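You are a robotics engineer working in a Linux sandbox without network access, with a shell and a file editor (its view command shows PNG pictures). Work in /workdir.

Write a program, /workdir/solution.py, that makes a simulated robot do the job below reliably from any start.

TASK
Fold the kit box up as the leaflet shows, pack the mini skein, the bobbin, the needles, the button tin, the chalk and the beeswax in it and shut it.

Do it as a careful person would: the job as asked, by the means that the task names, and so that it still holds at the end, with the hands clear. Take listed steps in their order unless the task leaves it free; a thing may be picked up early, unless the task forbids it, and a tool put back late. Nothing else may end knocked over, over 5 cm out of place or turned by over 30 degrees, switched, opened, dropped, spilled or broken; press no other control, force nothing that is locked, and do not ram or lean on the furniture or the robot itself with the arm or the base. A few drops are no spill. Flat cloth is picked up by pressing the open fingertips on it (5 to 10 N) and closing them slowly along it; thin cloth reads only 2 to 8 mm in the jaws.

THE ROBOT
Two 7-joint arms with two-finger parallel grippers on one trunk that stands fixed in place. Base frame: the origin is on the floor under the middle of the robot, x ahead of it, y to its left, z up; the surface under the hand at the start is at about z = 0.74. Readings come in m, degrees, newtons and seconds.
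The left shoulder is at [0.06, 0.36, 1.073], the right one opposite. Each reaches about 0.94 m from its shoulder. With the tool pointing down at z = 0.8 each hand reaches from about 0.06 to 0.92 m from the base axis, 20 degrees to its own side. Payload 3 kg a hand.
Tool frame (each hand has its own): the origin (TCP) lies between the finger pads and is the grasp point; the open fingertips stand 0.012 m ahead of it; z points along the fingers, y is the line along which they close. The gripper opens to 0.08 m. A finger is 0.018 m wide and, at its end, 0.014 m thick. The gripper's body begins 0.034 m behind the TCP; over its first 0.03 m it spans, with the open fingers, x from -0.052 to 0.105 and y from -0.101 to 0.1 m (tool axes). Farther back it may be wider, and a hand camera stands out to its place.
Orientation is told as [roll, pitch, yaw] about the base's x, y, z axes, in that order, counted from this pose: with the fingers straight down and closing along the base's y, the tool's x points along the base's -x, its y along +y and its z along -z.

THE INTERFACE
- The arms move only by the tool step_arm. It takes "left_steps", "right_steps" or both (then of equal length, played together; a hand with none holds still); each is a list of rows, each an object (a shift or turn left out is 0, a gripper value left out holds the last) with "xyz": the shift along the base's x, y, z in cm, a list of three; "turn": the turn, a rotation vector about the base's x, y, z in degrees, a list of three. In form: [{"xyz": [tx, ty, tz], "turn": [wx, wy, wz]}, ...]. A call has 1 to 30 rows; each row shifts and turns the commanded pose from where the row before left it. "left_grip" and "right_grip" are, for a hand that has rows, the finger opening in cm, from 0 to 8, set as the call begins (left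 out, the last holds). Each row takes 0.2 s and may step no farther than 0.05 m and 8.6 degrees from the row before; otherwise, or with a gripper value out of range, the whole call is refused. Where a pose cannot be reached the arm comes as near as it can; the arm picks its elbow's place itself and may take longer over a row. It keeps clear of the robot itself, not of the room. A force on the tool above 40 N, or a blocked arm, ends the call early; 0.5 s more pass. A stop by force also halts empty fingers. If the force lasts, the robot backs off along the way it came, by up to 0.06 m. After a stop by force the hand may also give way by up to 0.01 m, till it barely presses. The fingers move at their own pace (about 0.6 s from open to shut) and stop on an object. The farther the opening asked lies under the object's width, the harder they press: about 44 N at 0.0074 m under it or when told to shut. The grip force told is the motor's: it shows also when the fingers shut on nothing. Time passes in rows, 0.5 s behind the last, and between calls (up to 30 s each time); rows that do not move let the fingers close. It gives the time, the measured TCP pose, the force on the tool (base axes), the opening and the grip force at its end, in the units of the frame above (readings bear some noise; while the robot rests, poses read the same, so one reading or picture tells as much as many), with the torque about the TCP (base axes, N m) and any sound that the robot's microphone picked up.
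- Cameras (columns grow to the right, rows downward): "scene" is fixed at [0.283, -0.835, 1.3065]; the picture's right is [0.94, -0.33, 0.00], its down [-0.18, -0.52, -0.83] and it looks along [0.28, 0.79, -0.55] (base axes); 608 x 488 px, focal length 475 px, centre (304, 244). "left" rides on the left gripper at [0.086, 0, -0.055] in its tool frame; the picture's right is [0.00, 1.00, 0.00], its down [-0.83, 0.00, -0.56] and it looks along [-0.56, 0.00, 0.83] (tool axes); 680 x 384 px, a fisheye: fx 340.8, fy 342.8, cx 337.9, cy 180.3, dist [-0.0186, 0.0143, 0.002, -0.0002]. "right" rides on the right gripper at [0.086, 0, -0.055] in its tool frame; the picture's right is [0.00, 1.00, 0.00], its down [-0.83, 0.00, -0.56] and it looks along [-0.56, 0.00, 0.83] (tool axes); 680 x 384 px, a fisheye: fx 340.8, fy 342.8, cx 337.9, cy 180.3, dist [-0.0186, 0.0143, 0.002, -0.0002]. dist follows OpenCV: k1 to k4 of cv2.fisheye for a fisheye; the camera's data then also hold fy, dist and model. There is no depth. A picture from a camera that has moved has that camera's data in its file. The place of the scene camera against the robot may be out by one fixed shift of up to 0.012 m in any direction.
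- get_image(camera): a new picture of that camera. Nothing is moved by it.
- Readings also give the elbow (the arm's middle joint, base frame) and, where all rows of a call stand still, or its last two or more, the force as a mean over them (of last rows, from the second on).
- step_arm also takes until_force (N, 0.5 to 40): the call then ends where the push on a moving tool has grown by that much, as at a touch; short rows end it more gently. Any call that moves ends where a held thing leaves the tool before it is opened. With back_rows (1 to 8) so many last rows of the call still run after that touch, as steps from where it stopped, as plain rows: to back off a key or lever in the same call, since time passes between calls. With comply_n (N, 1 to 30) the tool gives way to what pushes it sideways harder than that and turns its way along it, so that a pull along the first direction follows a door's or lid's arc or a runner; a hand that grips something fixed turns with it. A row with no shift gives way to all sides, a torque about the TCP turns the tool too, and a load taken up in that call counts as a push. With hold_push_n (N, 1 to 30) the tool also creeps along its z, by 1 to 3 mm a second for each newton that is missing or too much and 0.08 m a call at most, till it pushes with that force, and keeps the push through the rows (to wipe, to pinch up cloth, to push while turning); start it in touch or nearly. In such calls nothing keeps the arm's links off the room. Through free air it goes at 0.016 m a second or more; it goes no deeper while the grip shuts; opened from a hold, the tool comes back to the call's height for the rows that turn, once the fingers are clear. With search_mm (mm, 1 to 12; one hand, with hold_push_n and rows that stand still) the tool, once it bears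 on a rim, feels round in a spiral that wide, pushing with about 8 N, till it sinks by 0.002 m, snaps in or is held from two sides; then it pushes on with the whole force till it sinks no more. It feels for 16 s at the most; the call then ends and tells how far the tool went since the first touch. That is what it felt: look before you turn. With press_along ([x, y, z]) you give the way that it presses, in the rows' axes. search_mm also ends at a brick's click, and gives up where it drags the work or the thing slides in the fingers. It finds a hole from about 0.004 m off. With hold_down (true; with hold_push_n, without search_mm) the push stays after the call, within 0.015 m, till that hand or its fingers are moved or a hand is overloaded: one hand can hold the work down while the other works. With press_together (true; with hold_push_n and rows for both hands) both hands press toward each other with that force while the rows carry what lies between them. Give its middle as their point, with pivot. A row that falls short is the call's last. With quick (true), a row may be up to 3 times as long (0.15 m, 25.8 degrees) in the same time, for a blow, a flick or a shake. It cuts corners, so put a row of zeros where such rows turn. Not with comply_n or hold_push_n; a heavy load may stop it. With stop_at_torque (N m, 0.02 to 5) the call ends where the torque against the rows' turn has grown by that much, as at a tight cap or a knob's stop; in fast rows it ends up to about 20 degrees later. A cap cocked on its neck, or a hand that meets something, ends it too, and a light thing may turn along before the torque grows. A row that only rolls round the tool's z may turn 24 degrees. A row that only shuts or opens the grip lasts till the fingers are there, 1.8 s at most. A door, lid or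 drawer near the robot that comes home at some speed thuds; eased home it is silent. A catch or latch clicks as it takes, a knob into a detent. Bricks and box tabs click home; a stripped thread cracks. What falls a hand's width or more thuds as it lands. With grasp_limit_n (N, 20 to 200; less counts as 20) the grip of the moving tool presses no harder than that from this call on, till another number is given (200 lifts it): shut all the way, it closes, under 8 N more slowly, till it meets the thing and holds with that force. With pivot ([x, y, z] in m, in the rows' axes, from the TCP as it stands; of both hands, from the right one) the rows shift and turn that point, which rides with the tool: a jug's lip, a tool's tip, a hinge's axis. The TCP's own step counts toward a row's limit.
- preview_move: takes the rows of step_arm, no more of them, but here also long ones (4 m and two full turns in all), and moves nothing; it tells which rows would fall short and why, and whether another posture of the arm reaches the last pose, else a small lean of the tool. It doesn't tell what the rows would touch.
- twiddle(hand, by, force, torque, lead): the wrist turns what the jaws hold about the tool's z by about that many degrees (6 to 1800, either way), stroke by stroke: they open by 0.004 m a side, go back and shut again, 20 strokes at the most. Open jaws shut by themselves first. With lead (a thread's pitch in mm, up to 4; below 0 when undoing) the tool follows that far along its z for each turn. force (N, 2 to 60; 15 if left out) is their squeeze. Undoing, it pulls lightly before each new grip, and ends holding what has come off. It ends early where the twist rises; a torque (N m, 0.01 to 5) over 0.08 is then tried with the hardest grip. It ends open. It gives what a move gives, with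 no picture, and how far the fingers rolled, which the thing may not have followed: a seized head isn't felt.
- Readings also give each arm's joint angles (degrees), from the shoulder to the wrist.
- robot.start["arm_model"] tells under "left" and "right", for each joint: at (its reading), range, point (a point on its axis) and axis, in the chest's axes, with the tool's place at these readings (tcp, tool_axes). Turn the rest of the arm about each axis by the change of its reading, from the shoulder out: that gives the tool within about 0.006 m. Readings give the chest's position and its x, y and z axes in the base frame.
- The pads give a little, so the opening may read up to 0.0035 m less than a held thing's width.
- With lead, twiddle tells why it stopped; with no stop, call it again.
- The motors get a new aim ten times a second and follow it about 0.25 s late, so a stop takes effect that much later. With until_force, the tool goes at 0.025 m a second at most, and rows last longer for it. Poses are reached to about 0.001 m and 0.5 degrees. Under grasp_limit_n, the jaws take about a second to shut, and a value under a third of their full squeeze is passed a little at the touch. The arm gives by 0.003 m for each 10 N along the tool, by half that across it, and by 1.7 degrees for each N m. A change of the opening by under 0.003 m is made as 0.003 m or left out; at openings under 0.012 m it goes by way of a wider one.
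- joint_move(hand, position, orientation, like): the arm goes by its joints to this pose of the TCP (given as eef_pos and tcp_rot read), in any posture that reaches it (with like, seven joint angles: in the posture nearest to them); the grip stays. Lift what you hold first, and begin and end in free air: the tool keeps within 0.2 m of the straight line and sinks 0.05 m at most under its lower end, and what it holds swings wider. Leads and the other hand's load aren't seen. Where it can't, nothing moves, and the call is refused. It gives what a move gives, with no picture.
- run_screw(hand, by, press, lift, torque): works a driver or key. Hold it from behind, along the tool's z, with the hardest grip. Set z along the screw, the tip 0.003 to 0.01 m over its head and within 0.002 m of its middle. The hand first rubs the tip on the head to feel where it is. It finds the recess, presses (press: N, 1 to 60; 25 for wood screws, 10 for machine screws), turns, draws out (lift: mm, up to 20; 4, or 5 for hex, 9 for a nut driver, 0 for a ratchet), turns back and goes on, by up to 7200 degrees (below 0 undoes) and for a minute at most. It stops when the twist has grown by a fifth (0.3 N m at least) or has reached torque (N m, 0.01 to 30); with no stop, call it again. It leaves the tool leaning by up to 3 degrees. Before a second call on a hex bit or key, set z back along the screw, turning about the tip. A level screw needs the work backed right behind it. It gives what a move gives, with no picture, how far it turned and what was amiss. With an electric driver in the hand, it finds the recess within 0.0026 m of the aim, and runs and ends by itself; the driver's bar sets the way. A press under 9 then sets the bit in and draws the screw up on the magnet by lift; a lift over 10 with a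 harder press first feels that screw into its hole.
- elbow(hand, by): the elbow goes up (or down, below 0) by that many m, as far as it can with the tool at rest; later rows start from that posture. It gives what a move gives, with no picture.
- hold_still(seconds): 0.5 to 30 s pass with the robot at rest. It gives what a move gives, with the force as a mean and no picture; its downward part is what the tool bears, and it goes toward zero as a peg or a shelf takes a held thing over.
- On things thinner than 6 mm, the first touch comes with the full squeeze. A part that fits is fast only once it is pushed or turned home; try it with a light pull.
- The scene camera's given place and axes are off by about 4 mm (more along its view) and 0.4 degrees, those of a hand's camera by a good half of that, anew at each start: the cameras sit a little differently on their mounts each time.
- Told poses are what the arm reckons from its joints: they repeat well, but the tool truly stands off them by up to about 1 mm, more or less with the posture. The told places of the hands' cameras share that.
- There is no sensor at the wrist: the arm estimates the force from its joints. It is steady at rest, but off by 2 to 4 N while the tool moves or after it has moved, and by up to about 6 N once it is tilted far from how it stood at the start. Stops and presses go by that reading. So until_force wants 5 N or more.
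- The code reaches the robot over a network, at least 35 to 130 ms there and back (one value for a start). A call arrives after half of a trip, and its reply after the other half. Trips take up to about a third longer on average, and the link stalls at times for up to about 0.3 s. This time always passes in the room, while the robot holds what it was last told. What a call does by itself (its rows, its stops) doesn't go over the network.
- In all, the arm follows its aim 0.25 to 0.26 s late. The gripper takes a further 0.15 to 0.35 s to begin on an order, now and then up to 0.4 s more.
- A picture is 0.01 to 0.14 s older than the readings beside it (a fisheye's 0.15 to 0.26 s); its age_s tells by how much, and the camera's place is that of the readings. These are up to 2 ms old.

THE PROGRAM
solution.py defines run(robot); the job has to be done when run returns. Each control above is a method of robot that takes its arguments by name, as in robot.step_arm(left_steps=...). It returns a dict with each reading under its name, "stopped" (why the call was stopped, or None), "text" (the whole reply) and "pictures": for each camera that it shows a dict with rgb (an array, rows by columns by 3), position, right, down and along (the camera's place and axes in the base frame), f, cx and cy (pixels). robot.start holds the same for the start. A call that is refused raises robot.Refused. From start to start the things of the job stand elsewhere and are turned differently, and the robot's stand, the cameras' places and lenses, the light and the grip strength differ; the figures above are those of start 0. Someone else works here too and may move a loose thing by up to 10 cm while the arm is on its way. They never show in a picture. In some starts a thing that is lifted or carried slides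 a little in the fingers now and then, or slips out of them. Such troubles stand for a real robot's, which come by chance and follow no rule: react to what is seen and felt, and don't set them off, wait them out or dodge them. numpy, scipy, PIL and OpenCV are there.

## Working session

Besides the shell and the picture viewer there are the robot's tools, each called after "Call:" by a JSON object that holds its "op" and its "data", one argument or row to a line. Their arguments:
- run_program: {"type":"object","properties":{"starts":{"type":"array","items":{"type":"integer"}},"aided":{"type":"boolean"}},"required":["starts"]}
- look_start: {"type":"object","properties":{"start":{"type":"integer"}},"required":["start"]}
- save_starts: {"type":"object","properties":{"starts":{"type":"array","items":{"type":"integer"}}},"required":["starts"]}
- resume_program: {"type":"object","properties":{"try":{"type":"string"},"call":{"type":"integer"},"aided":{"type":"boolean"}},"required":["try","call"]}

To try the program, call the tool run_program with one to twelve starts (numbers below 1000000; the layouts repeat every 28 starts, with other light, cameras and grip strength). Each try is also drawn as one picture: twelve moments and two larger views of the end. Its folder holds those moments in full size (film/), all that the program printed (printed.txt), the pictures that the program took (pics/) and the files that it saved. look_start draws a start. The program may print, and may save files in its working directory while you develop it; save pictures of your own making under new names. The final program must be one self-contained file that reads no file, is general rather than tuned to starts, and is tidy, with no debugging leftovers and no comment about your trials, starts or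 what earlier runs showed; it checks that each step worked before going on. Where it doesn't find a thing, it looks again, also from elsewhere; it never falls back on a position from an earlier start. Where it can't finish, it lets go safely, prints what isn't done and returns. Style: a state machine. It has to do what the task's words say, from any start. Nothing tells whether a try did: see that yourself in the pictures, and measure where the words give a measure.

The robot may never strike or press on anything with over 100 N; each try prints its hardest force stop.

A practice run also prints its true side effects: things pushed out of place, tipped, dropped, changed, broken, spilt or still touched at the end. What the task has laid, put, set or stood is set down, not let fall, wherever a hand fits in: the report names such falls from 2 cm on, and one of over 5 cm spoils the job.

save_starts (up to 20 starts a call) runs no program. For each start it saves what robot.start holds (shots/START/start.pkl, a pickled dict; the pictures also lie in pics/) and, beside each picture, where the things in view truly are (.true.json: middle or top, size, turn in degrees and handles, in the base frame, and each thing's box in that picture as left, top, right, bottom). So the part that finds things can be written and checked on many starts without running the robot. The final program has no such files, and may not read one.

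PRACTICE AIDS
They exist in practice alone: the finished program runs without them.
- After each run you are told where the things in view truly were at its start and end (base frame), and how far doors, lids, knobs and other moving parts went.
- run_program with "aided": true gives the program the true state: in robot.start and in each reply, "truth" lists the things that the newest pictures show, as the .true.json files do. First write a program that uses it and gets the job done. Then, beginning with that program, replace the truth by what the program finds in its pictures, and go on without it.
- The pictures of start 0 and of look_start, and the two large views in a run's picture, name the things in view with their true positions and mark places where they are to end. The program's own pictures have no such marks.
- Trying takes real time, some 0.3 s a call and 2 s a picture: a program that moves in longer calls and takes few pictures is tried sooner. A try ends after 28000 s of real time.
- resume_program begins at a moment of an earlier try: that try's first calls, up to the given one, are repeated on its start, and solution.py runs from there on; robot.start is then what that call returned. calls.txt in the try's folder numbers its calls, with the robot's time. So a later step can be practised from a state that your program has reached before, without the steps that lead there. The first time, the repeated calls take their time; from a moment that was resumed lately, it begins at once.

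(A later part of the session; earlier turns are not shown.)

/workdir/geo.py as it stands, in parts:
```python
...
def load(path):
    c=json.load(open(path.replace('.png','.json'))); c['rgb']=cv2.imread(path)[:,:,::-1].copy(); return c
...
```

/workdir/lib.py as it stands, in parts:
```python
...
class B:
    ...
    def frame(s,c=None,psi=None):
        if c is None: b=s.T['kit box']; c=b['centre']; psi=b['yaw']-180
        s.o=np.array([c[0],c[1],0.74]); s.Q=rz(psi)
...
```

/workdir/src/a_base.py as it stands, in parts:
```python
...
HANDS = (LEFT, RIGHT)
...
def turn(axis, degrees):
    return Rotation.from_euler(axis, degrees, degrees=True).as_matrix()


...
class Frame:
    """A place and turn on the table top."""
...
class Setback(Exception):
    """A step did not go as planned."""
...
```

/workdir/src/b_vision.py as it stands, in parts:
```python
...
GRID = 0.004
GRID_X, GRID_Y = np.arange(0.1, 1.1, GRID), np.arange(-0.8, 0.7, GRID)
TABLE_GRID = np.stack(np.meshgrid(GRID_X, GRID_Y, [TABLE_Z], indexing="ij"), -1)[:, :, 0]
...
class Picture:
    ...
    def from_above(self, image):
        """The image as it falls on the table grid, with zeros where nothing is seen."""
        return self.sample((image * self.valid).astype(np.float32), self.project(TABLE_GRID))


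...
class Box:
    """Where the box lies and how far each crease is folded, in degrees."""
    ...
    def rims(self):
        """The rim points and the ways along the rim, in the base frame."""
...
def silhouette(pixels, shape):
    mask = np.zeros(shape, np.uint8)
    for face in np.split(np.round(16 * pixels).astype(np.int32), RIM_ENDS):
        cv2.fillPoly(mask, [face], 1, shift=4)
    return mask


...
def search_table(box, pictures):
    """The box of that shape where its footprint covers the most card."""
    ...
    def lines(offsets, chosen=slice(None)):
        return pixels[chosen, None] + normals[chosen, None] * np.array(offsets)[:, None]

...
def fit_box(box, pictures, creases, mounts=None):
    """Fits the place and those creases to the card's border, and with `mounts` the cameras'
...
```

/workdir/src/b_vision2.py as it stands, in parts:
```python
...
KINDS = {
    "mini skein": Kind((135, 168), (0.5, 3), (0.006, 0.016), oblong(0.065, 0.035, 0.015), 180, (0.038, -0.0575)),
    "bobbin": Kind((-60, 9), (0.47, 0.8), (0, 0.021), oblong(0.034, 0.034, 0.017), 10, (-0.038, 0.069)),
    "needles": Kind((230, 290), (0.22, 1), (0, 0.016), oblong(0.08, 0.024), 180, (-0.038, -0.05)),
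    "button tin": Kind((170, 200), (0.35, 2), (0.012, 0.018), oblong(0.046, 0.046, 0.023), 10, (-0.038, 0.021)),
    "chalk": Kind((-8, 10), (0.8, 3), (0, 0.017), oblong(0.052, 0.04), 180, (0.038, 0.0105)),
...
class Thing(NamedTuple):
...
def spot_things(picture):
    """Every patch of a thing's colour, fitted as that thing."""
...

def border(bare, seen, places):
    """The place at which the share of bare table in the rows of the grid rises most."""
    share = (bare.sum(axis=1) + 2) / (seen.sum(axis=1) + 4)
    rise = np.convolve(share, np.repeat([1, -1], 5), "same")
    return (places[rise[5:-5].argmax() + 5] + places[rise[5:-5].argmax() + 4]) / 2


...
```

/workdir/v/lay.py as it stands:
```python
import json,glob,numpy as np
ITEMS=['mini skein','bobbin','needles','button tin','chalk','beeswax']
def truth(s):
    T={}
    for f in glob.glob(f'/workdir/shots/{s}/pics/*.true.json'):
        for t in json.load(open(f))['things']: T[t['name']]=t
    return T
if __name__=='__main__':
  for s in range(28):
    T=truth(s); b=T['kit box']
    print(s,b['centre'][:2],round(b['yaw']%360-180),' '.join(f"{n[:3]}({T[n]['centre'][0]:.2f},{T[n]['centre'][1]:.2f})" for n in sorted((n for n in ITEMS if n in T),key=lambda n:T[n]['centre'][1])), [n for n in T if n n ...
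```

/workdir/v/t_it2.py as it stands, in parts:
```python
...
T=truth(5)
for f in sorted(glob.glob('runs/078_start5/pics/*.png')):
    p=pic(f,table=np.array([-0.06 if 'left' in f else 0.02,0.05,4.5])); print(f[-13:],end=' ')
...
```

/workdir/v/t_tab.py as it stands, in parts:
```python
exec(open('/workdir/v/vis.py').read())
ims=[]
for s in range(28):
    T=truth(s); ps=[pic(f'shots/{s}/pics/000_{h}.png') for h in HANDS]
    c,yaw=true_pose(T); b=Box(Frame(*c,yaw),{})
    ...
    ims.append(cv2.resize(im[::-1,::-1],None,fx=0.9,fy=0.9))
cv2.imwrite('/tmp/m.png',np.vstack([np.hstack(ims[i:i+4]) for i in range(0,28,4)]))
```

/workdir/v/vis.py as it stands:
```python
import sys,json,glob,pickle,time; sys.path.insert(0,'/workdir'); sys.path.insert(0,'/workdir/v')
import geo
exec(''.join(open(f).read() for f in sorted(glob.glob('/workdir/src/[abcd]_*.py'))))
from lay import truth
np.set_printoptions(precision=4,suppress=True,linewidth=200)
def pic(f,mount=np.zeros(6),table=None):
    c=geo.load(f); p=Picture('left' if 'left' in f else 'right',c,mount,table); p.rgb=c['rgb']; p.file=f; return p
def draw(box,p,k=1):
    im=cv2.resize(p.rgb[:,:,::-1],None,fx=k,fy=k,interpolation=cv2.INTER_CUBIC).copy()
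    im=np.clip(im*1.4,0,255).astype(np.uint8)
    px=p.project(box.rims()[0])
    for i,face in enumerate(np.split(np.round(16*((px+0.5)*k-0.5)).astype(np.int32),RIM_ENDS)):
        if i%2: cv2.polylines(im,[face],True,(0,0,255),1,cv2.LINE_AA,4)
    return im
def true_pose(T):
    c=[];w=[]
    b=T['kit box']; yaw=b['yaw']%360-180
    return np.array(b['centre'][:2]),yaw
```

Call:
{"op": "run_program", "data": {
  "starts": [14,16,17,21,19],
  "aided": true
}}

```text
start 14: the program ran to its end; ended at 13 s after 10 calls; force stops 0; side effects: none; picture: runs/082_start14/film.png
truly, at the start (base frame, m): kit box middle [0.415, -0.053, 0.741], turned -149.0 degrees; mini skein middle [0.431, 0.234, 0.75], turned 31.0 degrees; kit box inside top [0.416, -0.054, 0.743], turned -149.0 degrees; bobbin middle [0.27, 0.186, 0.75], turned 1.0 degrees; needles middle [0.512, 0.358, 0.748], turned 89.0 degrees; button tin middle [0.424, 0.336, 0.749], turned -177.0 degrees; chalk middle [0.329, 0.279, 0.748], turned 85.0 degrees; beeswax middle [0.645, 0.178, 0.748], turned 15.0 degrees; kit box leaflet middle [0.796, -0.018, 0.873], turned -94.0 degrees; kit box left back ear middle [0.593, -0.101, 0.741], turned to 0.0 degrees (shut 90.0, open 0.0); kit box left side middle [0.525, 0.013, 0.741], turned to 0.0 degrees (shut 90.0, open 0.0); kit box left lid wing middle [0.653, -0.22, 0.741], turned to 0.0 degrees (shut 90.0, open 0.0); kit box back wall middle [0.484, -0.167, 0.741], turned to -0.0 degrees (shut 90.0, open 0.0); kit box left front ear middle [0.457, 0.127, 0.741], turned to -0.0 degrees (shut 90.0, open 0.0); kit box lid middle [0.549, -0.277, 0.741], turned to 0.0 degrees (shut 90.0, open 0.0); kit box front wall middle [0.347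, 0.062, 0.741], turned to -0.0 degrees (shut 90.0, open 0.0)
truly, at the end (base frame, m): kit box middle [0.415, -0.053, 0.741], turned -149.0 degrees; mini skein middle [0.431, 0.234, 0.75], turned 31.0 degrees; kit box inside top [0.416, -0.054, 0.743], turned -149.0 degrees; bobbin middle [0.27, 0.186, 0.75], turned 1.0 degrees; needles middle [0.512, 0.358, 0.748], turned 89.0 degrees; button tin middle [0.424, 0.336, 0.749], turned -177.0 degrees; chalk middle [0.329, 0.279, 0.748], turned 85.0 degrees; beeswax middle [0.645, 0.178, 0.748], turned 15.0 degrees; kit box inner wall middle [0.317, 0.113, 0.741], turned to 0.0 degrees (shut 90.0, open 0.0); kit box wall top middle [0.332, 0.087, 0.741], turned to -0.0 degrees (shut 90.0, open 0.0); kit box lid flap middle [0.612, -0.383, 0.741], turned to 0.0 degrees (shut 90.0, open 0.0); kit box front wall middle [0.347, 0.062, 0.741], turned to -0.0 degrees (shut 90.0, open 0.0); kit box lid middle [0.549, -0.277, 0.741], turned to 0.0 degrees (shut 90.0, open 0.0); kit box left lid wing middle [0.653, -0.22, 0.741], turned to 0.0 degrees (shut 90.0, open 0.0); kit box right lid wing middle [0.45, -0.341, 0.741], turned to 0.0 degrees (shut 90.0, open 0.0); kit box right front ear middle [0.238, -0.004, 0.741], turned to -0.0 degrees (shut 90.0, open 0.0)
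truly, parts that move: kit box left back ear turns from 90 (shut) to 0 (open) degrees: 0 at the start, 0 to 0 on the way, 0 at the end; kit box left side turns from 90 (shut) to 0 (open) degrees: 0 at the start, 0 to 0 on the way, 0 at the end; kit box left lid wing turns from 90 (shut) to 0 (open) degrees: 0 at the start, 0 to 0 on the way, 0 at the end; kit box back wall turns from 90 (shut) to 0 (open) degrees: -0 at the start, -0 to -0 on the way, -0 at the end; kit box left front ear turns from 90 (shut) to 0 (open) degrees: -0 at the start, -0 to -0 on the way, -0 at the end; kit box lid turns from 90 (shut) to 0 (open) degrees: 0 at the start, 0 to 0 on the way, 0 at the end; kit box front wall turns from 90 (shut) to 0 (open) degrees: -0 at the start, -0 to -0 on the way, -0 at the end; kit box inner wall turns from 90 (shut) to 0 (open) degrees: 0 at the start, 0 to 0 on the way, 0 at the end
12.8 [43.1, -24.0, 0.8, 163.1, 0.3, 40.9, -15.3] [7.6, 6.4, -6.0, 129.7, 1.1, 44.2, -120.3]
END  | 0,0 y0 LBE=0 LS=0 LW=0 BW=0 LFE=0 LID=0 FW=0 IW=0 WT=0 RS=0 RBE=0 RFE=0 FL=0 RW=0

start 16: the program ran to its end; ended at 14 s after 10 calls; force stops 0; side effects: none; picture: runs/082_start16/film.png
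truly, at the start (base frame, m): kit box middle [0.701, -0.059, 0.741], turned -176.0 degrees; mini skein middle [0.614, 0.342, 0.75], turned -15.0 degrees; kit box inside top [0.701, -0.061, 0.743], turned -176.0 degrees; bobbin middle [0.695, 0.419, 0.75], turned -69.0 degrees; needles middle [0.535, 0.427, 0.748], turned -66.0 degrees; button tin middle [0.511, 0.162, 0.749], turned 176.0 degrees; chalk middle [0.663, 0.513, 0.748], turned 145.0 degrees; beeswax middle [0.519, 0.253, 0.748], turned 81.0 degrees; kit box right side middle [0.573, -0.069, 0.741], turned to 0.0 degrees (shut 90.0, open 0.0); kit box front wall middle [0.691, 0.074, 0.741], turned to -0.0 degrees (shut 90.0, open 0.0); kit box right front ear middle [0.563, 0.063, 0.741], turned to -0.0 degrees (shut 90.0, open 0.0); kit box wall top middle [0.689, 0.103, 0.741], turned to -0.0 degrees (shut 90.0, open 0.0); kit box inner wall middle [0.687, 0.133, 0.741], turned to 0.0 degrees (shut 90.0, open 0.0); kit box back wall middle [0.711, -0.192, 0.741], turned to -0.0 degrees (shut 90.0, open 0.0); kit box right back ear middle [0.584, -0.201, 0.741], turned to 0.0 degrees (shut 90.0, open 0.0); kit box left side middle [0.829, -0.05, 0.741], turned to 0.0 degrees (shut 90.0, open 0.0)
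truly, at the end (base frame, m): kit box middle [0.701, -0.059, 0.741], turned -176.0 degrees; mini skein middle [0.614, 0.342, 0.75], turned -15.0 degrees; kit box inside top [0.701, -0.061, 0.743], turned -176.0 degrees; bobbin middle [0.695, 0.419, 0.75], turned -69.0 degrees; needles middle [0.535, 0.427, 0.748], turned -66.0 degrees; button tin middle [0.511, 0.162, 0.749], turned 176.0 degrees; chalk middle [0.663, 0.513, 0.748], turned 145.0 degrees; beeswax middle [0.519, 0.253, 0.748], turned 81.0 degrees; kit box inner wall middle [0.687, 0.133, 0.741], turned to 0.0 degrees (shut 90.0, open 0.0); kit box wall top middle [0.689, 0.103, 0.741], turned to -0.0 degrees (shut 90.0, open 0.0); kit box lid flap middle [0.73, -0.443, 0.741], turned to 0.0 degrees (shut 90.0, open 0.0); kit box front wall middle [0.691, 0.074, 0.741], turned to -0.0 degrees (shut 90.0, open 0.0); kit box lid middle [0.721, -0.32, 0.741], turned to 0.0 degrees (shut 90.0, open 0.0); kit box right lid wing middle [0.603, -0.332, 0.741], turned to 0.0 degrees (shut 90.0, open 0.0); kit box left lid wing middle [0.839, -0.314, 0.741], turned to 0.0 degrees (shut 90.0, open 0.0); kit box left front ear middle [0.819, 0.083, 0.741], turned to -0.0 degrees (shut 90.0, open 0.0)
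truly, parts that move: kit box right side turns from 90 (shut) to 0 (open) degrees: 0 at the start, 0 to 0 on the way, 0 at the end; kit box front wall turns from 90 (shut) to 0 (open) degrees: -0 at the start, -0 to -0 on the way, -0 at the end; kit box right front ear turns from 90 (shut) to 0 (open) degrees: -0 at the start, -0 to -0 on the way, -0 at the end; kit box wall top turns from 90 (shut) to 0 (open) degrees: -0 at the start, -0 to -0 on the way, -0 at the end; kit box inner wall turns from 90 (shut) to 0 (open) degrees: 0 at the start, 0 to 0 on the way, 0 at the end; kit box back wall turns from 90 (shut) to 0 (open) degrees: -0 at the start, -0 to -0 on the way, -0 at the end; kit box right back ear turns from 90 (shut) to 0 (open) degrees: 0 at the start, 0 to 0 on the way, 0 at the end; kit box left side turns from 90 (shut) to 0 (open) degrees: 0 at the start, 0 to 0 on the way, 0 at the end
13.7 [18.1, 26.9, 1.3, 99.0, -0.6, 54.0, -66.4] [-3.6, 27.3, 0.4, 98.3, -0.1, 54.4, -97.1]
END  | 0,0 y0 RS=0 FW=0 RFE=0 WT=0 IW=0 BW=0 RBE=0 LS=0 LFE=0 FL=0 LID=0 RW=0 LW=0

start 17: the program ran to its end; ended at 12 s after 10 calls; force stops 0; side effects: none; picture: runs/082_start17/film.png
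truly, at the start (base frame, m): kit box middle [0.39, -0.028, 0.741], turned 180.0 degrees; mini skein middle [0.378, 0.307, 0.75], turned -179.0 degrees; kit box inside top [0.39, -0.029, 0.743], turned 180.0 degrees; bobbin middle [0.335, 0.394, 0.75], turned 33.0 degrees; needles middle [0.418, 0.424, 0.748], turned 176.0 degrees; button tin middle [0.512, 0.305, 0.749], turned -69.0 degrees; chalk middle [0.543, 0.21, 0.748], turned -179.0 degrees; beeswax middle [0.298, 0.285, 0.748], turned 73.0 degrees; kit box left front ear middle [0.519, 0.104, 0.741], turned to -0.0 degrees (shut 90.0, open 0.0); kit box front wall middle [0.391, 0.106, 0.741], turned to -0.0 degrees (shut 90.0, open 0.0); kit box wall top middle [0.391, 0.136, 0.741], turned to -0.0 degrees (shut 90.0, open 0.0); kit box left side middle [0.518, -0.028, 0.741], turned to 0.0 degrees (shut 90.0, open 0.0); kit box inner wall middle [0.391, 0.165, 0.741], turned to 0.0 degrees (shut 90.0, open 0.0); kit box right front ear middle [0.263, 0.106, 0.741], turned to -0.0 degrees (shut 90.0, open 0.0); kit box right side middle [0.262, -0.027, 0.741], turned to 0.0 degrees (shut 90.0, open 0.0); kit box left back ear middle [0.518, -0.161, 0.741], turned to 0.0 degrees (shut 90.0, open 0.0)
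truly, at the end (base frame, m): kit box middle [0.39, -0.028, 0.741], turned 180.0 degrees; mini skein middle [0.378, 0.307, 0.75], turned -179.0 degrees; kit box inside top [0.39, -0.029, 0.743], turned 180.0 degrees; bobbin middle [0.335, 0.394, 0.75], turned 33.0 degrees; needles middle [0.418, 0.424, 0.748], turned 176.0 degrees; button tin middle [0.512, 0.305, 0.749], turned -69.0 degrees; chalk middle [0.543, 0.21, 0.748], turned -179.0 degrees; beeswax middle [0.298, 0.285, 0.748], turned 73.0 degrees; kit box inner wall middle [0.391, 0.165, 0.741], turned to 0.0 degrees (shut 90.0, open 0.0); kit box wall top middle [0.391, 0.136, 0.741], turned to -0.0 degrees (shut 90.0, open 0.0); kit box lid flap middle [0.388, -0.412, 0.741], turned to 0.0 degrees (shut 90.0, open 0.0); kit box front wall middle [0.391, 0.106, 0.741], turned to -0.0 degrees (shut 90.0, open 0.0); kit box lid middle [0.389, -0.289, 0.741], turned to 0.0 degrees (shut 90.0, open 0.0); kit box left lid wing middle [0.507, -0.293, 0.741], turned to 0.0 degrees (shut 90.0, open 0.0); kit box right lid wing middle [0.271, -0.292, 0.741], turned to 0.0 degrees (shut 90.0, open 0.0); kit box right front ear middle [0.263, 0.106, 0.741], turned to -0.0 degrees (shut 90.0, open 0.0)
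truly, parts that move: kit box left front ear turns from 90 (shut) to 0 (open) degrees: -0 at the start, -0 to -0 on the way, -0 at the end; kit box front wall turns from 90 (shut) to 0 (open) degrees: -0 at the start, -0 to -0 on the way, -0 at the end; kit box wall top turns from 90 (shut) to 0 (open) degrees: -0 at the start, -0 to -0 on the way, -0 at the end; kit box left side turns from 90 (shut) to 0 (open) degrees: 0 at the start, 0 to 0 on the way, 0 at the end; kit box inner wall turns from 90 (shut) to 0 (open) degrees: 0 at the start, 0 to 0 on the way, 0 at the end; kit box right front ear turns from 90 (shut) to 0 (open) degrees: -0 at the start, -0 to -0 on the way, -0 at the end; kit box right side turns from 90 (shut) to 0 (open) degrees: 0 at the start, 0 to 0 on the way, 0 at the end; kit box left back ear turns from 90 (shut) to 0 (open) degrees: 0 at the start, 0 to 0 on the way, 0 at the end
12.1 [30.1, -17.9, -0.5, 157.8, 0.0, 40.2, -60.4] [-0.2, -28.0, -1.2, 166.2, -1.1, 41.9, -90.4]
END  | 0,0 y0 LFE=0 FW=0 WT=0 LS=0 IW=0 RFE=0 RS=0 LBE=0 RBE=0 BW=0 RW=0 LID=0 FL=0 LW=0

start 21: the program ran to its end; ended at 9 s after 6 calls; force stops 0; side effects: none; picture: runs/082_start21/film.png
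truly, at the start (base frame, m): kit box middle [0.527, -0.071, 0.741], turned 149.0 degrees; mini skein middle [0.645, 0.201, 0.75], turned -42.0 degrees; kit box inside top [0.526, -0.073, 0.743], turned 149.0 degrees; bobbin middle [0.55, 0.224, 0.75], turned -114.0 degrees; needles middle [0.623, 0.387, 0.748], turned -151.0 degrees; button tin middle [0.38, 0.26, 0.749], turned -7.0 degrees; chalk middle [0.448, 0.303, 0.748], turned -175.0 degrees; beeswax middle [0.475, 0.233, 0.748], turned -13.0 degrees; kit box left side middle [0.636, -0.138, 0.741], turned to 0.0 degrees (shut 90.0, open 0.0); kit box left front ear middle [0.705, -0.024, 0.741], turned to -0.0 degrees (shut 90.0, open 0.0); kit box leaflet middle [0.876, -0.016, 0.873], turned -99.0 degrees; kit box left back ear middle [0.568, -0.251, 0.741], turned to 0.0 degrees (shut 90.0, open 0.0); kit box front wall middle [0.596, 0.043, 0.741], turned to -0.0 degrees (shut 90.0, open 0.0); kit box wall top middle [0.611, 0.068, 0.741], turned to -0.0 degrees (shut 90.0, open 0.0); kit box inner wall middle [0.626, 0.093, 0.741], turned to 0.0 degrees (shut 90.0, open 0.0); kit box back wall middle [0.458, -0.185, 0.741], turned to -0.0 degrees (shut 90.0, open 0.0)
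truly, at the end (base frame, m): kit box middle [0.527, -0.071, 0.741], turned 149.0 degrees; mini skein middle [0.645, 0.201, 0.75], turned -42.0 degrees; kit box inside top [0.526, -0.073, 0.743], turned 149.0 degrees; bobbin middle [0.55, 0.224, 0.75], turned -114.0 degrees; needles middle [0.623, 0.387, 0.748], turned -151.0 degrees; button tin middle [0.38, 0.26, 0.749], turned -7.0 degrees; chalk middle [0.448, 0.303, 0.748], turned -175.0 degrees; beeswax middle [0.475, 0.233, 0.748], turned -13.0 degrees; kit box inner wall middle [0.626, 0.093, 0.741], turned to 0.0 degrees (shut 90.0, open 0.0); kit box wall top middle [0.611, 0.068, 0.741], turned to -0.0 degrees (shut 90.0, open 0.0); kit box front wall middle [0.596, 0.043, 0.741], turned to -0.0 degrees (shut 90.0, open 0.0); kit box right front ear middle [0.486, 0.108, 0.741], turned to -0.0 degrees (shut 90.0, open 0.0); kit box left front ear middle [0.705, -0.024, 0.741], turned to -0.0 degrees (shut 90.0, open 0.0); kit box leaflet middle [0.876, -0.016, 0.873], turned -99.0 degrees; kit box right side middle [0.417, -0.005, 0.741], turned to 0.0 degrees (shut 90.0, open 0.0); kit box left side middle [0.636, -0.138, 0.741], turned to 0.0 degrees (shut 90.0, open 0.0)
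truly, parts that move: kit box left side turns from 90 (shut) to 0 (open) degrees: 0 at the start, 0 to 0 on the way, 0 at the end; kit box left front ear turns from 90 (shut) to 0 (open) degrees: -0 at the start, -0 to -0 on the way, -0 at the end; kit box left back ear turns from 90 (shut) to 0 (open) degrees: 0 at the start, 0 to 0 on the way, 0 at the end; kit box front wall turns from 90 (shut) to 0 (open) degrees: -0 at the start, -0 to -0 on the way, -0 at the end; kit box wall top turns from 90 (shut) to 0 (open) degrees: -0 at the start, -0 to -0 on the way, -0 at the end; kit box inner wall turns from 90 (shut) to 0 (open) degrees: 0 at the start, 0 to 0 on the way, 0 at the end; kit box back wall turns from 90 (shut) to 0 (open) degrees: -0 at the start, -0 to -0 on the way, -0 at the end; kit box right back ear turns from 90 (shut) to 0 (open) degrees: 0 at the start, 0 to 0 on the way, 0 at the end
END SETBACK the right hand has no posture for its goal
END  | 0,0 y0 LS=0 LFE=0 LBE=0 FW=0 WT=0 IW=0 BW=0 RBE=0 RW=0 LID=0 RS=0 FL=0 RFE=0

start 19: the program ran to its end; ended at 13 s after 10 calls; force stops 0; side effects: none; picture: runs/082_start19/film.png
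truly, at the start (base frame, m): kit box middle [0.595, -0.059, 0.741], turned -160.0 degrees; mini skein middle [0.781, 0.396, 0.75], turned 177.0 degrees; kit box inside top [0.596, -0.06, 0.743], turned -160.0 degrees; bobbin middle [0.627, 0.273, 0.75], turned -10.0 degrees; needles middle [0.594, 0.364, 0.748], turned -174.0 degrees; button tin middle [0.565, 0.217, 0.749], turned 0.0 degrees; chalk middle [0.714, 0.273, 0.748], turned 66.0 degrees; beeswax middle [0.635, 0.462, 0.748], turned 19.0 degrees; kit box right side middle [0.474, -0.102, 0.741], turned to 0.0 degrees (shut 90.0, open 0.0); kit box right front ear middle [0.43, 0.023, 0.741], turned to -0.0 degrees (shut 90.0, open 0.0); kit box front wall middle [0.551, 0.067, 0.741], turned to -0.0 degrees (shut 90.0, open 0.0); kit box wall top middle [0.541, 0.095, 0.741], turned to -0.0 degrees (shut 90.0, open 0.0); kit box inner wall middle [0.531, 0.123, 0.741], turned to 0.0 degrees (shut 90.0, open 0.0); kit box right back ear middle [0.519, -0.226, 0.741], turned to 0.0 degrees (shut 90.0, open 0.0); kit box back wall middle [0.64, -0.184, 0.741], turned to -0.0 degrees (shut 90.0, open 0.0); kit box left side middle [0.716, -0.016, 0.741], turned to 0.0 degrees (shut 90.0, open 0.0)
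truly, at the end (base frame, m): kit box middle [0.595, -0.059, 0.741], turned -160.0 degrees; mini skein middle [0.781, 0.396, 0.75], turned 177.0 degrees; kit box inside top [0.596, -0.06, 0.743], turned -160.0 degrees; bobbin middle [0.627, 0.273, 0.75], turned -10.0 degrees; needles middle [0.594, 0.364, 0.748], turned -174.0 degrees; button tin middle [0.565, 0.217, 0.749], turned 0.0 degrees; chalk middle [0.714, 0.273, 0.748], turned 66.0 degrees; kit box inner wall middle [0.531, 0.123, 0.741], turned to 0.0 degrees (shut 90.0, open 0.0); kit box wall top middle [0.541, 0.095, 0.741], turned to -0.0 degrees (shut 90.0, open 0.0); kit box lid flap middle [0.724, -0.421, 0.741], turned to 0.0 degrees (shut 90.0, open 0.0); kit box front wall middle [0.551, 0.067, 0.741], turned to -0.0 degrees (shut 90.0, open 0.0); kit box lid middle [0.683, -0.305, 0.741], turned to 0.0 degrees (shut 90.0, open 0.0); kit box left lid wing middle [0.795, -0.269, 0.741], turned to 0.0 degrees (shut 90.0, open 0.0); kit box right lid wing middle [0.573, -0.348, 0.741], turned to 0.0 degrees (shut 90.0, open 0.0); kit box right front ear middle [0.43, 0.023, 0.741], turned to -0.0 degrees (shut 90.0, open 0.0); kit box left front ear middle [0.671, 0.109, 0.741], turned to -0.0 degrees (shut 90.0, open 0.0)
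truly, parts that move: kit box right side turns from 90 (shut) to 0 (open) degrees: 0 at the start, 0 to 0 on the way, 0 at the end; kit box right front ear turns from 90 (shut) to 0 (open) degrees: -0 at the start, -0 to -0 on the way, -0 at the end; kit box front wall turns from 90 (shut) to 0 (open) degrees: -0 at the start, -0 to -0 on the way, -0 at the end; kit box wall top turns from 90 (shut) to 0 (open) degrees: -0 at the start, -0 to -0 on the way, -0 at the end; kit box inner wall turns from 90 (shut) to 0 (open) degrees: 0 at the start, 0 to 0 on the way, 0 at the end; kit box right back ear turns from 90 (shut) to 0 (open) degrees: 0 at the start, 0 to 0 on the way, 0 at the end; kit box back wall turns from 90 (shut) to 0 (open) degrees: -0 at the start, -0 to -0 on the way, -0 at the end; kit box left side turns from 90 (shut) to 0 (open) degrees: 0 at the start, 0 to 0 on the way, 0 at the end
12.3 [24.8, 4.8, 1.6, 131.7, -0.5, 43.4, -43.3] [-2.3, 24.7, 0.9, 102.5, -0.8, 52.7, -110.9]
END  | 0,0 y0 RS=0 RFE=0 FW=0 WT=0 IW=0 RBE=0 BW=0 LS=0 LFE=0 FL=0 LID=0 LW=0 RW=0
```

```bash
cd /workdir; ls runs/082_start14 runs/082_start14/pics; cat >> v/vis.py <<'E'
def fine_pose(T):
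    "least squares pose of the flat blank from the true hinge places"
    M={'kit box':(0,0),'kit box front wall':(0,.133),'kit box wall top':(0,.1629),'kit box back wall':(0,-.1328),'kit box lid':(0,-.2605),'kit box lid flap':(0,-.3845),'kit box left side':(.128,0),'kit box right side':(-.128,0),'kit box inner wall':(0,.1925)}
    P=np.array([M[k] for k in M if k in T]); Q=np.array([T[k]['centre'][:2] for k in M if k in T])
    r=least_squares(lambda x:(P@turn('z',x[2])[:2,:2].T+x[:2]-Q).ravel(),[*Q[0],0]); return r.x,np.abs(r.fun).max()
E
cat > v/t_cal.py <<'E'
exec(open('/workdir/v/vis.py').read())
ims=[]
for s in (14,16,17,19,21):
    d=f'runs/082_start{s}'
    ps=[pic(f'shots/{s}/pics/000_{h}.png') for h in HANDS]+[pic(f) for f in sorted(glob.glob(d+'/pics/*.png')) if 'scene' not in f and '000_' not in f]
    T=pickle.load(open(d+'/T.pkl','rb')) if s!=21 else truth(s); x,e=fine_pose(T)
    b=search_table(Box(Frame(),{}),ps)
    def rep(b,q): f=b.frame; return '%.1f %.1f %.2f q=%.2f'%((f.x-x[0])*1e3,(f.y-x[1])*1e3,f.yaw-x[2],q)
    print(s,len(ps),'e%.1f'%(e*1e3),'nocal',rep(*fit_box(b,ps[-2:],[])),end=' ')
    m={h:np.zeros(6) for h in HANDS}; b,q=fit_box(b,ps,[],m); print('cal',rep(b,q),'home',rep(*fit_box(b,ps[-2:],[])),(m['left']*1e3).round(1),(m['right']*1e3).round(1))
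    print('    items',[((t.place-T[t.name]['centre'][:2])*1e3).round().astype(int).tolist() for p in ps[2:5:2] for t in spot_things(p) if t.misfit<0.003])
    row=[]
    for p in ps[2:]:
        g=p.from_above(np.clip(p.colours[...,2]+1,0.01,2)); row.append((g[::-1,::-1]*127).astype(np.uint8))
    while len(row)<4: row.append(row[0]*0)
    ims.append(np.hstack(row))
cv2.imwrite('/tmp/m.png',np.vstack(ims))
E
python3 v/t_cal.py
```

```text
runs/082_start14:
T.pkl
calls.txt
film
film.png
log.txt
pics
printed.txt
solution.py

runs/082_start14/pics:
000_left.json
000_left.png
000_right.json
000_right.png
000_scene.json
000_scene.png
005_left.json
005_left.png
006_right.json
006_right.png
011_left.json
011_left.png
012_right.json
012_right.png
14 6 e0.7 nocal 0.4 -1.0 0.32 q=0.93 cal 0.5 -1.1 -0.01 q=0.98 home 0.3 -1.1 0.06 q=0.95 [ 1.   0.8  0.5 -1.3  1.2 -3.4] [ 1.3  0.2  3.1 -0.  -2.  -1.6]
    items [[-1, -1], [1, -1], [0, -1], [0, -1], [1, -1], [-1, -1], [-2, -1], [-1, 0]]
16 6 e0.9 nocal 0.9 -0.1 0.12 q=0.84 cal 1.0 0.2 0.07 q=0.99 home 1.0 -0.2 0.08 q=0.96 [ 0.8  0.7 -3.2  2.1 -1.5  2.2] [ 1.1 -0.1  1.8 -0.1  0.   0.5]
    items [[-1, 0], [2, 1], [1, 0], [0, 1], [1, 0], [2, 0]]
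17 6 e0.9 nocal 0.7 -1.2 0.14 q=0.83 cal 1.0 -0.4 -0.06 q=0.99 home 1.0 -0.4 -0.05 q=0.98 [ 0.8  0.2 -1.  -0.5 -0.3 -2. ] [ 0.7  1.9 -1.6  5.1 -2.4 -0. ]
    items [[0, -1], [2, 0], [1, -1], [-1, -1], [1, -1], [1, -1], [1, -1]]
19 6 e0.7 nocal 0.5 1.0 0.02 q=0.96 cal 1.5 -0.0 -0.00 q=0.99 home 1.4 -0.1 -0.01 q=0.96 [-0.3  1.1  1.1  0.2 -1.7 -1.8] [-0.5 -0.2 -1.9  0.9  0.2 -2.3]
    items [[-2, -2], [2, 0], [1, -1], [0, -1], [1, -1], [-1, -2], [2, -2]]
21 4 e0.5 nocal 1.1 -3.1 -0.10 q=0.96 cal -0.0 -1.2 -0.06 q=0.99 home -0.2 -1.6 -0.08 q=1.00 [-0.5  0.1  0.2  0.2  0.7  0.9] [ 0.5 -2.3  3.1 -0.7 -3.1  1.8]
    items [[-2, -2], [0, -1], [-1, -1], [-1, -1], [0, -1], [-1, -1]]
```

View /tmp/m.png

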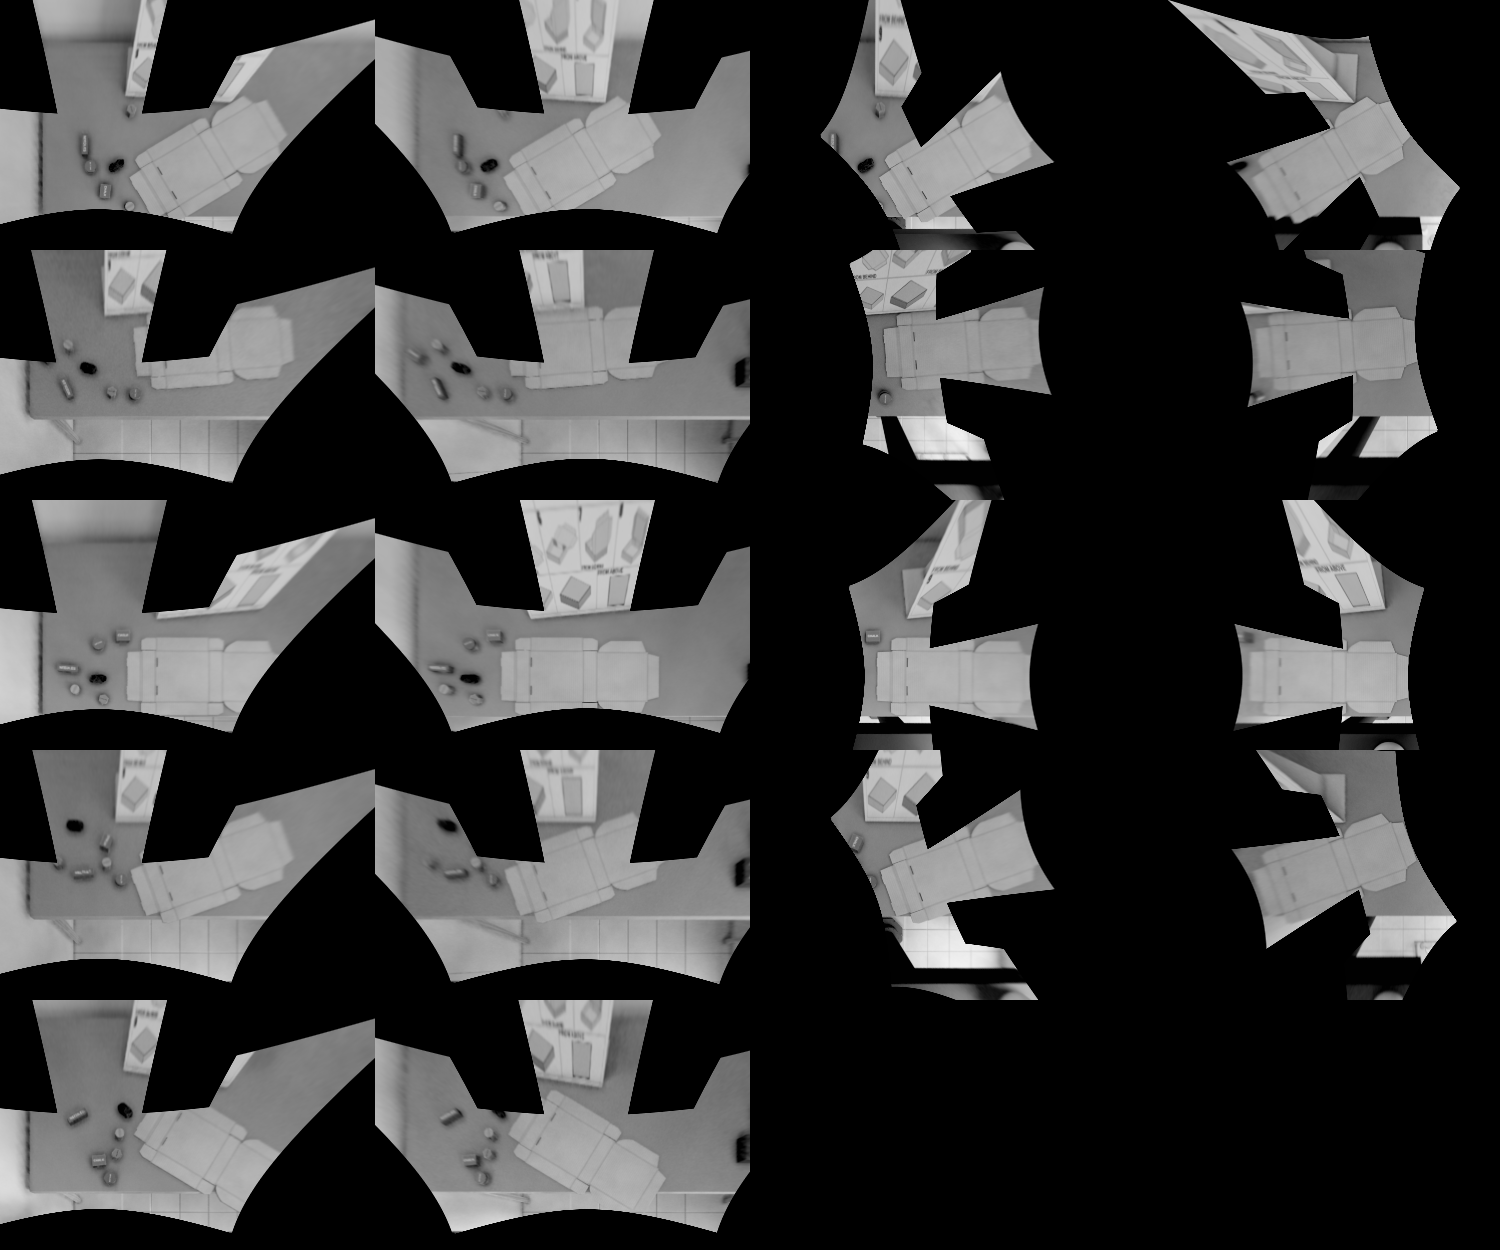

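```bash
cd /workdir; python3 - <<'E'
s=open('src/b_vision2.py').read()
a=s.index('def border(')
s=s[:a]+'''def grid_cells(places):
    """(column, row) in the table grid."""
    return (places[..., 1::-1] - [GRID_Y[0], GRID_X[0]]) / GRID


def first_border(views, axis, lines, within):
    """The first of these grid lines along which the light changes nearly everywhere."""
    changes = seen = 0
    for light, known in views:
        light, known = np.moveaxis(light, axis, 0)[:, within], np.moveaxis(known, axis, 0)[:, within]
        both = known[lines - 1] & known[lines + 1]
        changes += (both & (np.abs(light[lines - 1] - light[lines + 1]) > 0.07)).sum(axis=1)
        seen += both.sum(axis=1)
    borders = lines[changes > 0.45 * seen + 10]
    if not len(borders):
        raise Setback("the table's border is not in sight")
    return borders[0]


class Table:
    """The table's front edge, its left end, where the room's wall is, and what stands on it."""

    def __init__(self, pictures, box, things):
        covered = silhouette(grid_cells(box.rims()[0]), TABLE_GRID.shape[:2])
        for thing in things:
            cv2.circle(covered, np.round(grid_cells(thing.place)).astype(int).tolist(), 13, 1, -1)
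        covered = cv2.dilate(covered, np.ones((5, 5))) > 0
        views = [(picture.from_above(picture.colours[..., 2]), (picture.from_above(1) > 0.99) & ~covered)
                 for picture in pictures]
        inward = np.flatnonzero(GRID_X < box.frame.x)[:0:-1]
        self.edge = GRID_X[first_border(views, 0, inward, (GRID_Y > -0.6) & (GRID_Y < 0.45))] - GRID
        outward = np.flatnonzero(GRID_Y > 0.4)[:-1]
        self.end = GRID_Y[first_border(views, 1, outward, (GRID_X > self.edge) & (GRID_X < self.edge + 0.5))] + GRID
        bare = sum(picture.from_above(np.all(np.abs(picture.colours) < [0.08, 0.08, 0.45], axis=-1))
                   for picture in pictures) > 0.5
        taken = np.any([known for _, known in views], axis=0) & ~bare
        taken = cv2.morphologyEx(taken.astype(np.uint8), cv2.MORPH_OPEN, np.ones((7, 7))) > 0
        self.obstacles = TABLE_GRID[taken & (GRID_X[:, None] > self.edge + 0.02) & (GRID_Y < self.end - 0.03)][:, :2]
        self.dbg = np.any([known for _, known in views], axis=0), bare, taken
'''
open('src/b_vision2.py','w').write(s)
E
cat > v/t_tab.py <<'E'
exec(open('/workdir/v/vis.py').read())
ims=[]
for s in (14,16,17,19,21):
    d=f'runs/082_start{s}'
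    ps=[pic(f'shots/{s}/pics/000_{h}.png') for h in HANDS]+[pic(f) for f in sorted(glob.glob(d+'/pics/*.png')) if 'scene' not in f and '000_' not in f]
    T=truth(s); c,yaw=true_pose(T); b=Box(Frame(*c,yaw),{})
    th=[Thing(n,np.array(T[n]['centre'][:2]),0,0,0) for n in KINDS]
    t=Table(ps,b,th); o=t.obstacles; print(s,'%.3f %.3f foot %.3f'%(t.edge,t.end,o[(o[:,1]>-0.6)][:,0].min()))
    seen,bare,taken=t.dbg
    im=np.zeros(seen.shape+(3,),np.uint8); im[seen]=(90,90,90); im[bare]=(0,160,0); im[taken]=(0,0,220)
    im[round((t.edge-0.1)/GRID)]=255; im[:,round((t.end+0.8)/GRID)]=255
    g=ps[2].from_above(np.clip(ps[2].colours[...,2]+1,0.01,2)); g=cv2.cvtColor((g*127).astype(np.uint8),cv2.COLOR_GRAY2BGR)
    g[round((t.edge-0.1)/GRID),::4]=(0,0,255); g[::4,round((t.end+0.8)/GRID)]=(0,0,255)
    ims.append(np.hstack([im[::-1,::-1],g[::-1,::-1]]))
ims.append(ims[0]*0)
cv2.imwrite('/tmp/m.png',np.vstack([np.hstack(ims[i:i+2]) for i in range(0,6,2)]))
E
python3 v/t_tab.py
```

```text
14 0.232 0.524 foot 0.696
16 0.432 0.576 foot 0.840
17 0.232 0.524 foot 0.628
19 0.432 0.592 foot 0.812
21 0.332 0.580 foot 0.760
```

View /tmp/m.png

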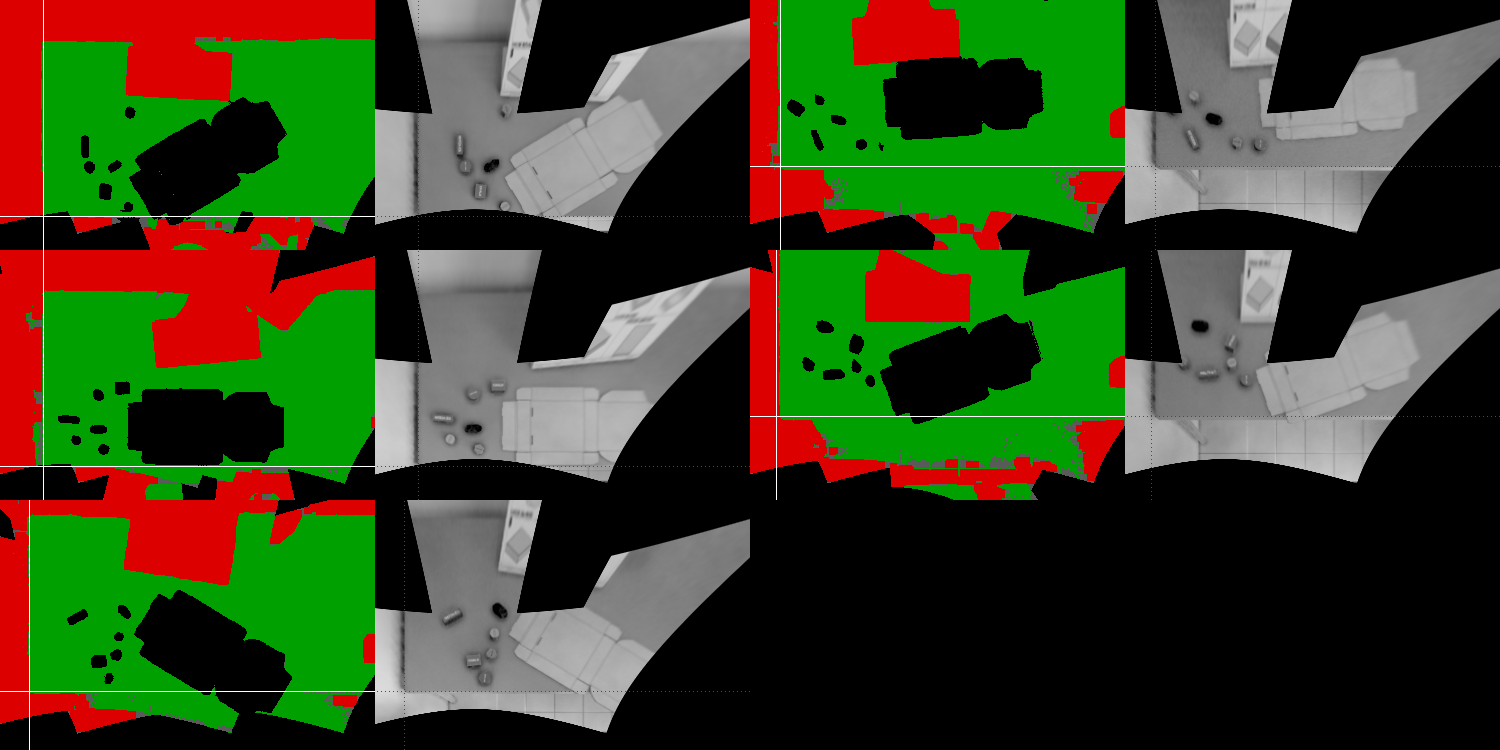

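```bash
cd /workdir; cat > v/t_end.py <<'E'
exec(open('/workdir/v/vis.py').read())
for s in (19,18,16,7,6,2):
    p=pic(f'shots/{s}/pics/000_left.png' if s!=19 else 'runs/082_start19/pics/005_left.png')
    k=p.from_above(1)>0.99; r=(GRID_X>0.45)&(GRID_X<0.8); j=np.flatnonzero((GRID_Y>0.5)&(GRID_Y<0.64))
    print(s,'y',(GRID_Y[j]*1000).round().astype(int))
    for c in (0,2):
        g=p.from_above(p.colours[...,c]); print('    ',np.array([int(100*np.median(g[r][:,i][k[r][:,i]])) if k[r][:,i].any() else 99 for i in j]))
E
python3 v/t_end.py
```

```text
Traceback (most recent call last):
  File "/workdir/v/t_end.py", line 3, in <module>
    p=pic(f'shots/{s}/pics/000_left.png' if s!=19 else 'runs/082_start19/pics/005_left.png')
  File "<string>", line 7, in pic
  File "/workdir/geo.py", line 3, in load
    c=json.load(open(path.replace('.png','.json'))); c['rgb']=cv2.imread(path)[:,:,::-1].copy(); return c
                ~~~~^^^^^^^^^^^^^^^^^^^^^^^^^^^^^^
FileNotFoundError: [Errno 2] No such file or directory: 'runs/082_start19/pics/005_left.json'
```

```bash
cd /workdir; ls runs/082_start19/pics; sed -i "s#'runs/082_start19/pics/005_left.png'#sorted(glob.glob('runs/082_start19/pics/*left.png'))[1]#" v/t_end.py; python3 v/t_end.py
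```

```text
000_left.json
000_left.png
000_right.json
000_right.png
000_scene.json
000_scene.png
004_left.json
004_left.png
005_right.json
005_right.png
011_left.json
011_left.png
012_right.json
012_right.png
19 y [500 504 508 512 516 520 524 528 532 536 540 544 548 552 556 560 564 568 572 576 580 584 588 592 596 600 604 608 612 616 620 624 628 632 636]
     [ 0  0  0  0  0  0  0  0  0  0  0  0  0  0  0  0  0  0  1  5 10 14 13 12 10 10  9  9  9  9  9  9  9 10 10]
     [ -5  -6  -6  -6  -6  -6  -6  -6  -6  -6  -6  -6  -6  -6  -6  -7  -9 -11 -14 -23 -38 -40 -34 -22  -7   3   9  14  19  24  28  31  34  36  37]
18 y [500 504 508 512 516 520 524 528 532 536 540 544 548 552 556 560 564 568 572 576 580 584 588 592 596 600 604 608 612 616 620 624 628 632 636]
     [ 0 -1  0  0  0  0  0  0  0  0  0  0  0  0  0  0  0  0  0  0  0  0  0  0  0  0  0  0  0  0  0  0  6 14 14]
     [  1   1   1   1   1   1   0   0   1   1   1   1   1   0   0   0   0   0   0   0   0   0  -1   0   0   0   0  -1  -2  -4  -7 -11 -36 -61 -55]
16 y [500 504 508 512 516 520 524 528 532 536 540 544 548 552 556 560 564 568 572 576 580 584 588 592 596 600 604 608 612 616 620 624 628 632 636]
     [ 0  0  0  0  0  0  0  0  0  0  0  0  0  0  0  0  0  0  1  5 16 16 14 11 10  9  9  9  9  9  9  9  9  9  9]
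     [ -3  -3  -3  -3  -3  -3  -3  -3  -3  -4  -4  -3  -3  -4  -4  -5  -7 -10 -13 -38 -72 -65 -52 -29   0  12  20  26  30  35  39  41  43  43  44]
7 y [500 504 508 512 516 520 524 528 532 536 540 544 548 552 556 560 564 568 572 576 580 584 588 592 596 600 604 608 612 616 620 624 628 632 636]
     [-1 -1 -1  0  0  0  0  0  0 -1  0  0  0  0  0  0  0  0  0  3 12 15 13 11  9  8  8  7  8  8  7  7  7  8  8]
     [  0   0   0   0   0   0   0   0   0   0   0   0   0   0   0  -1  -3  -5  -8 -20 -53 -54 -43 -23   1  14  20  26  31  36  38  41  43  44  45]
6 y [500 504 508 512 516 520 524 528 532 536 540 544 548 552 556 560 564 568 572 576 580 584 588 592 596 600 604 608 612 616 620 624 628 632 636]
     [-1 -1 -1  0  0  0  0  0  0  7 15 14 12 10  8  8  8  8  8  8  8  8  8  8  8  8  8  8  8  8  8  8  8  8  8]
     [  1   1   1   0   0  -1  -4  -6 -14 -59 -78 -69 -47 -16   7  16  24  29  34  37  41  43  45  45  45  45  46  46  46  46  46  46  47  47  47]
2 y [500 504 508 512 516 520 524 528 532 536 540 544 548 552 556 560 564 568 572 576 580 584 588 592 596 600 604 608 612 616 620 624 628 632 636]
     [ 0  0  0  0  0  0  0  0  0  0  0  0  0  0  0  0  0  0  1 10 19 17 14 11 10  9  9  9  9  9  9  9  9  9  9]
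     [ -2  -2  -2  -2  -2  -2  -2  -2  -2  -2  -2  -2  -2  -3  -4  -5  -8 -10 -14 -49 -69 -62 -47 -23   4  13  19  25  29  33  37  39  39  40  40]
```

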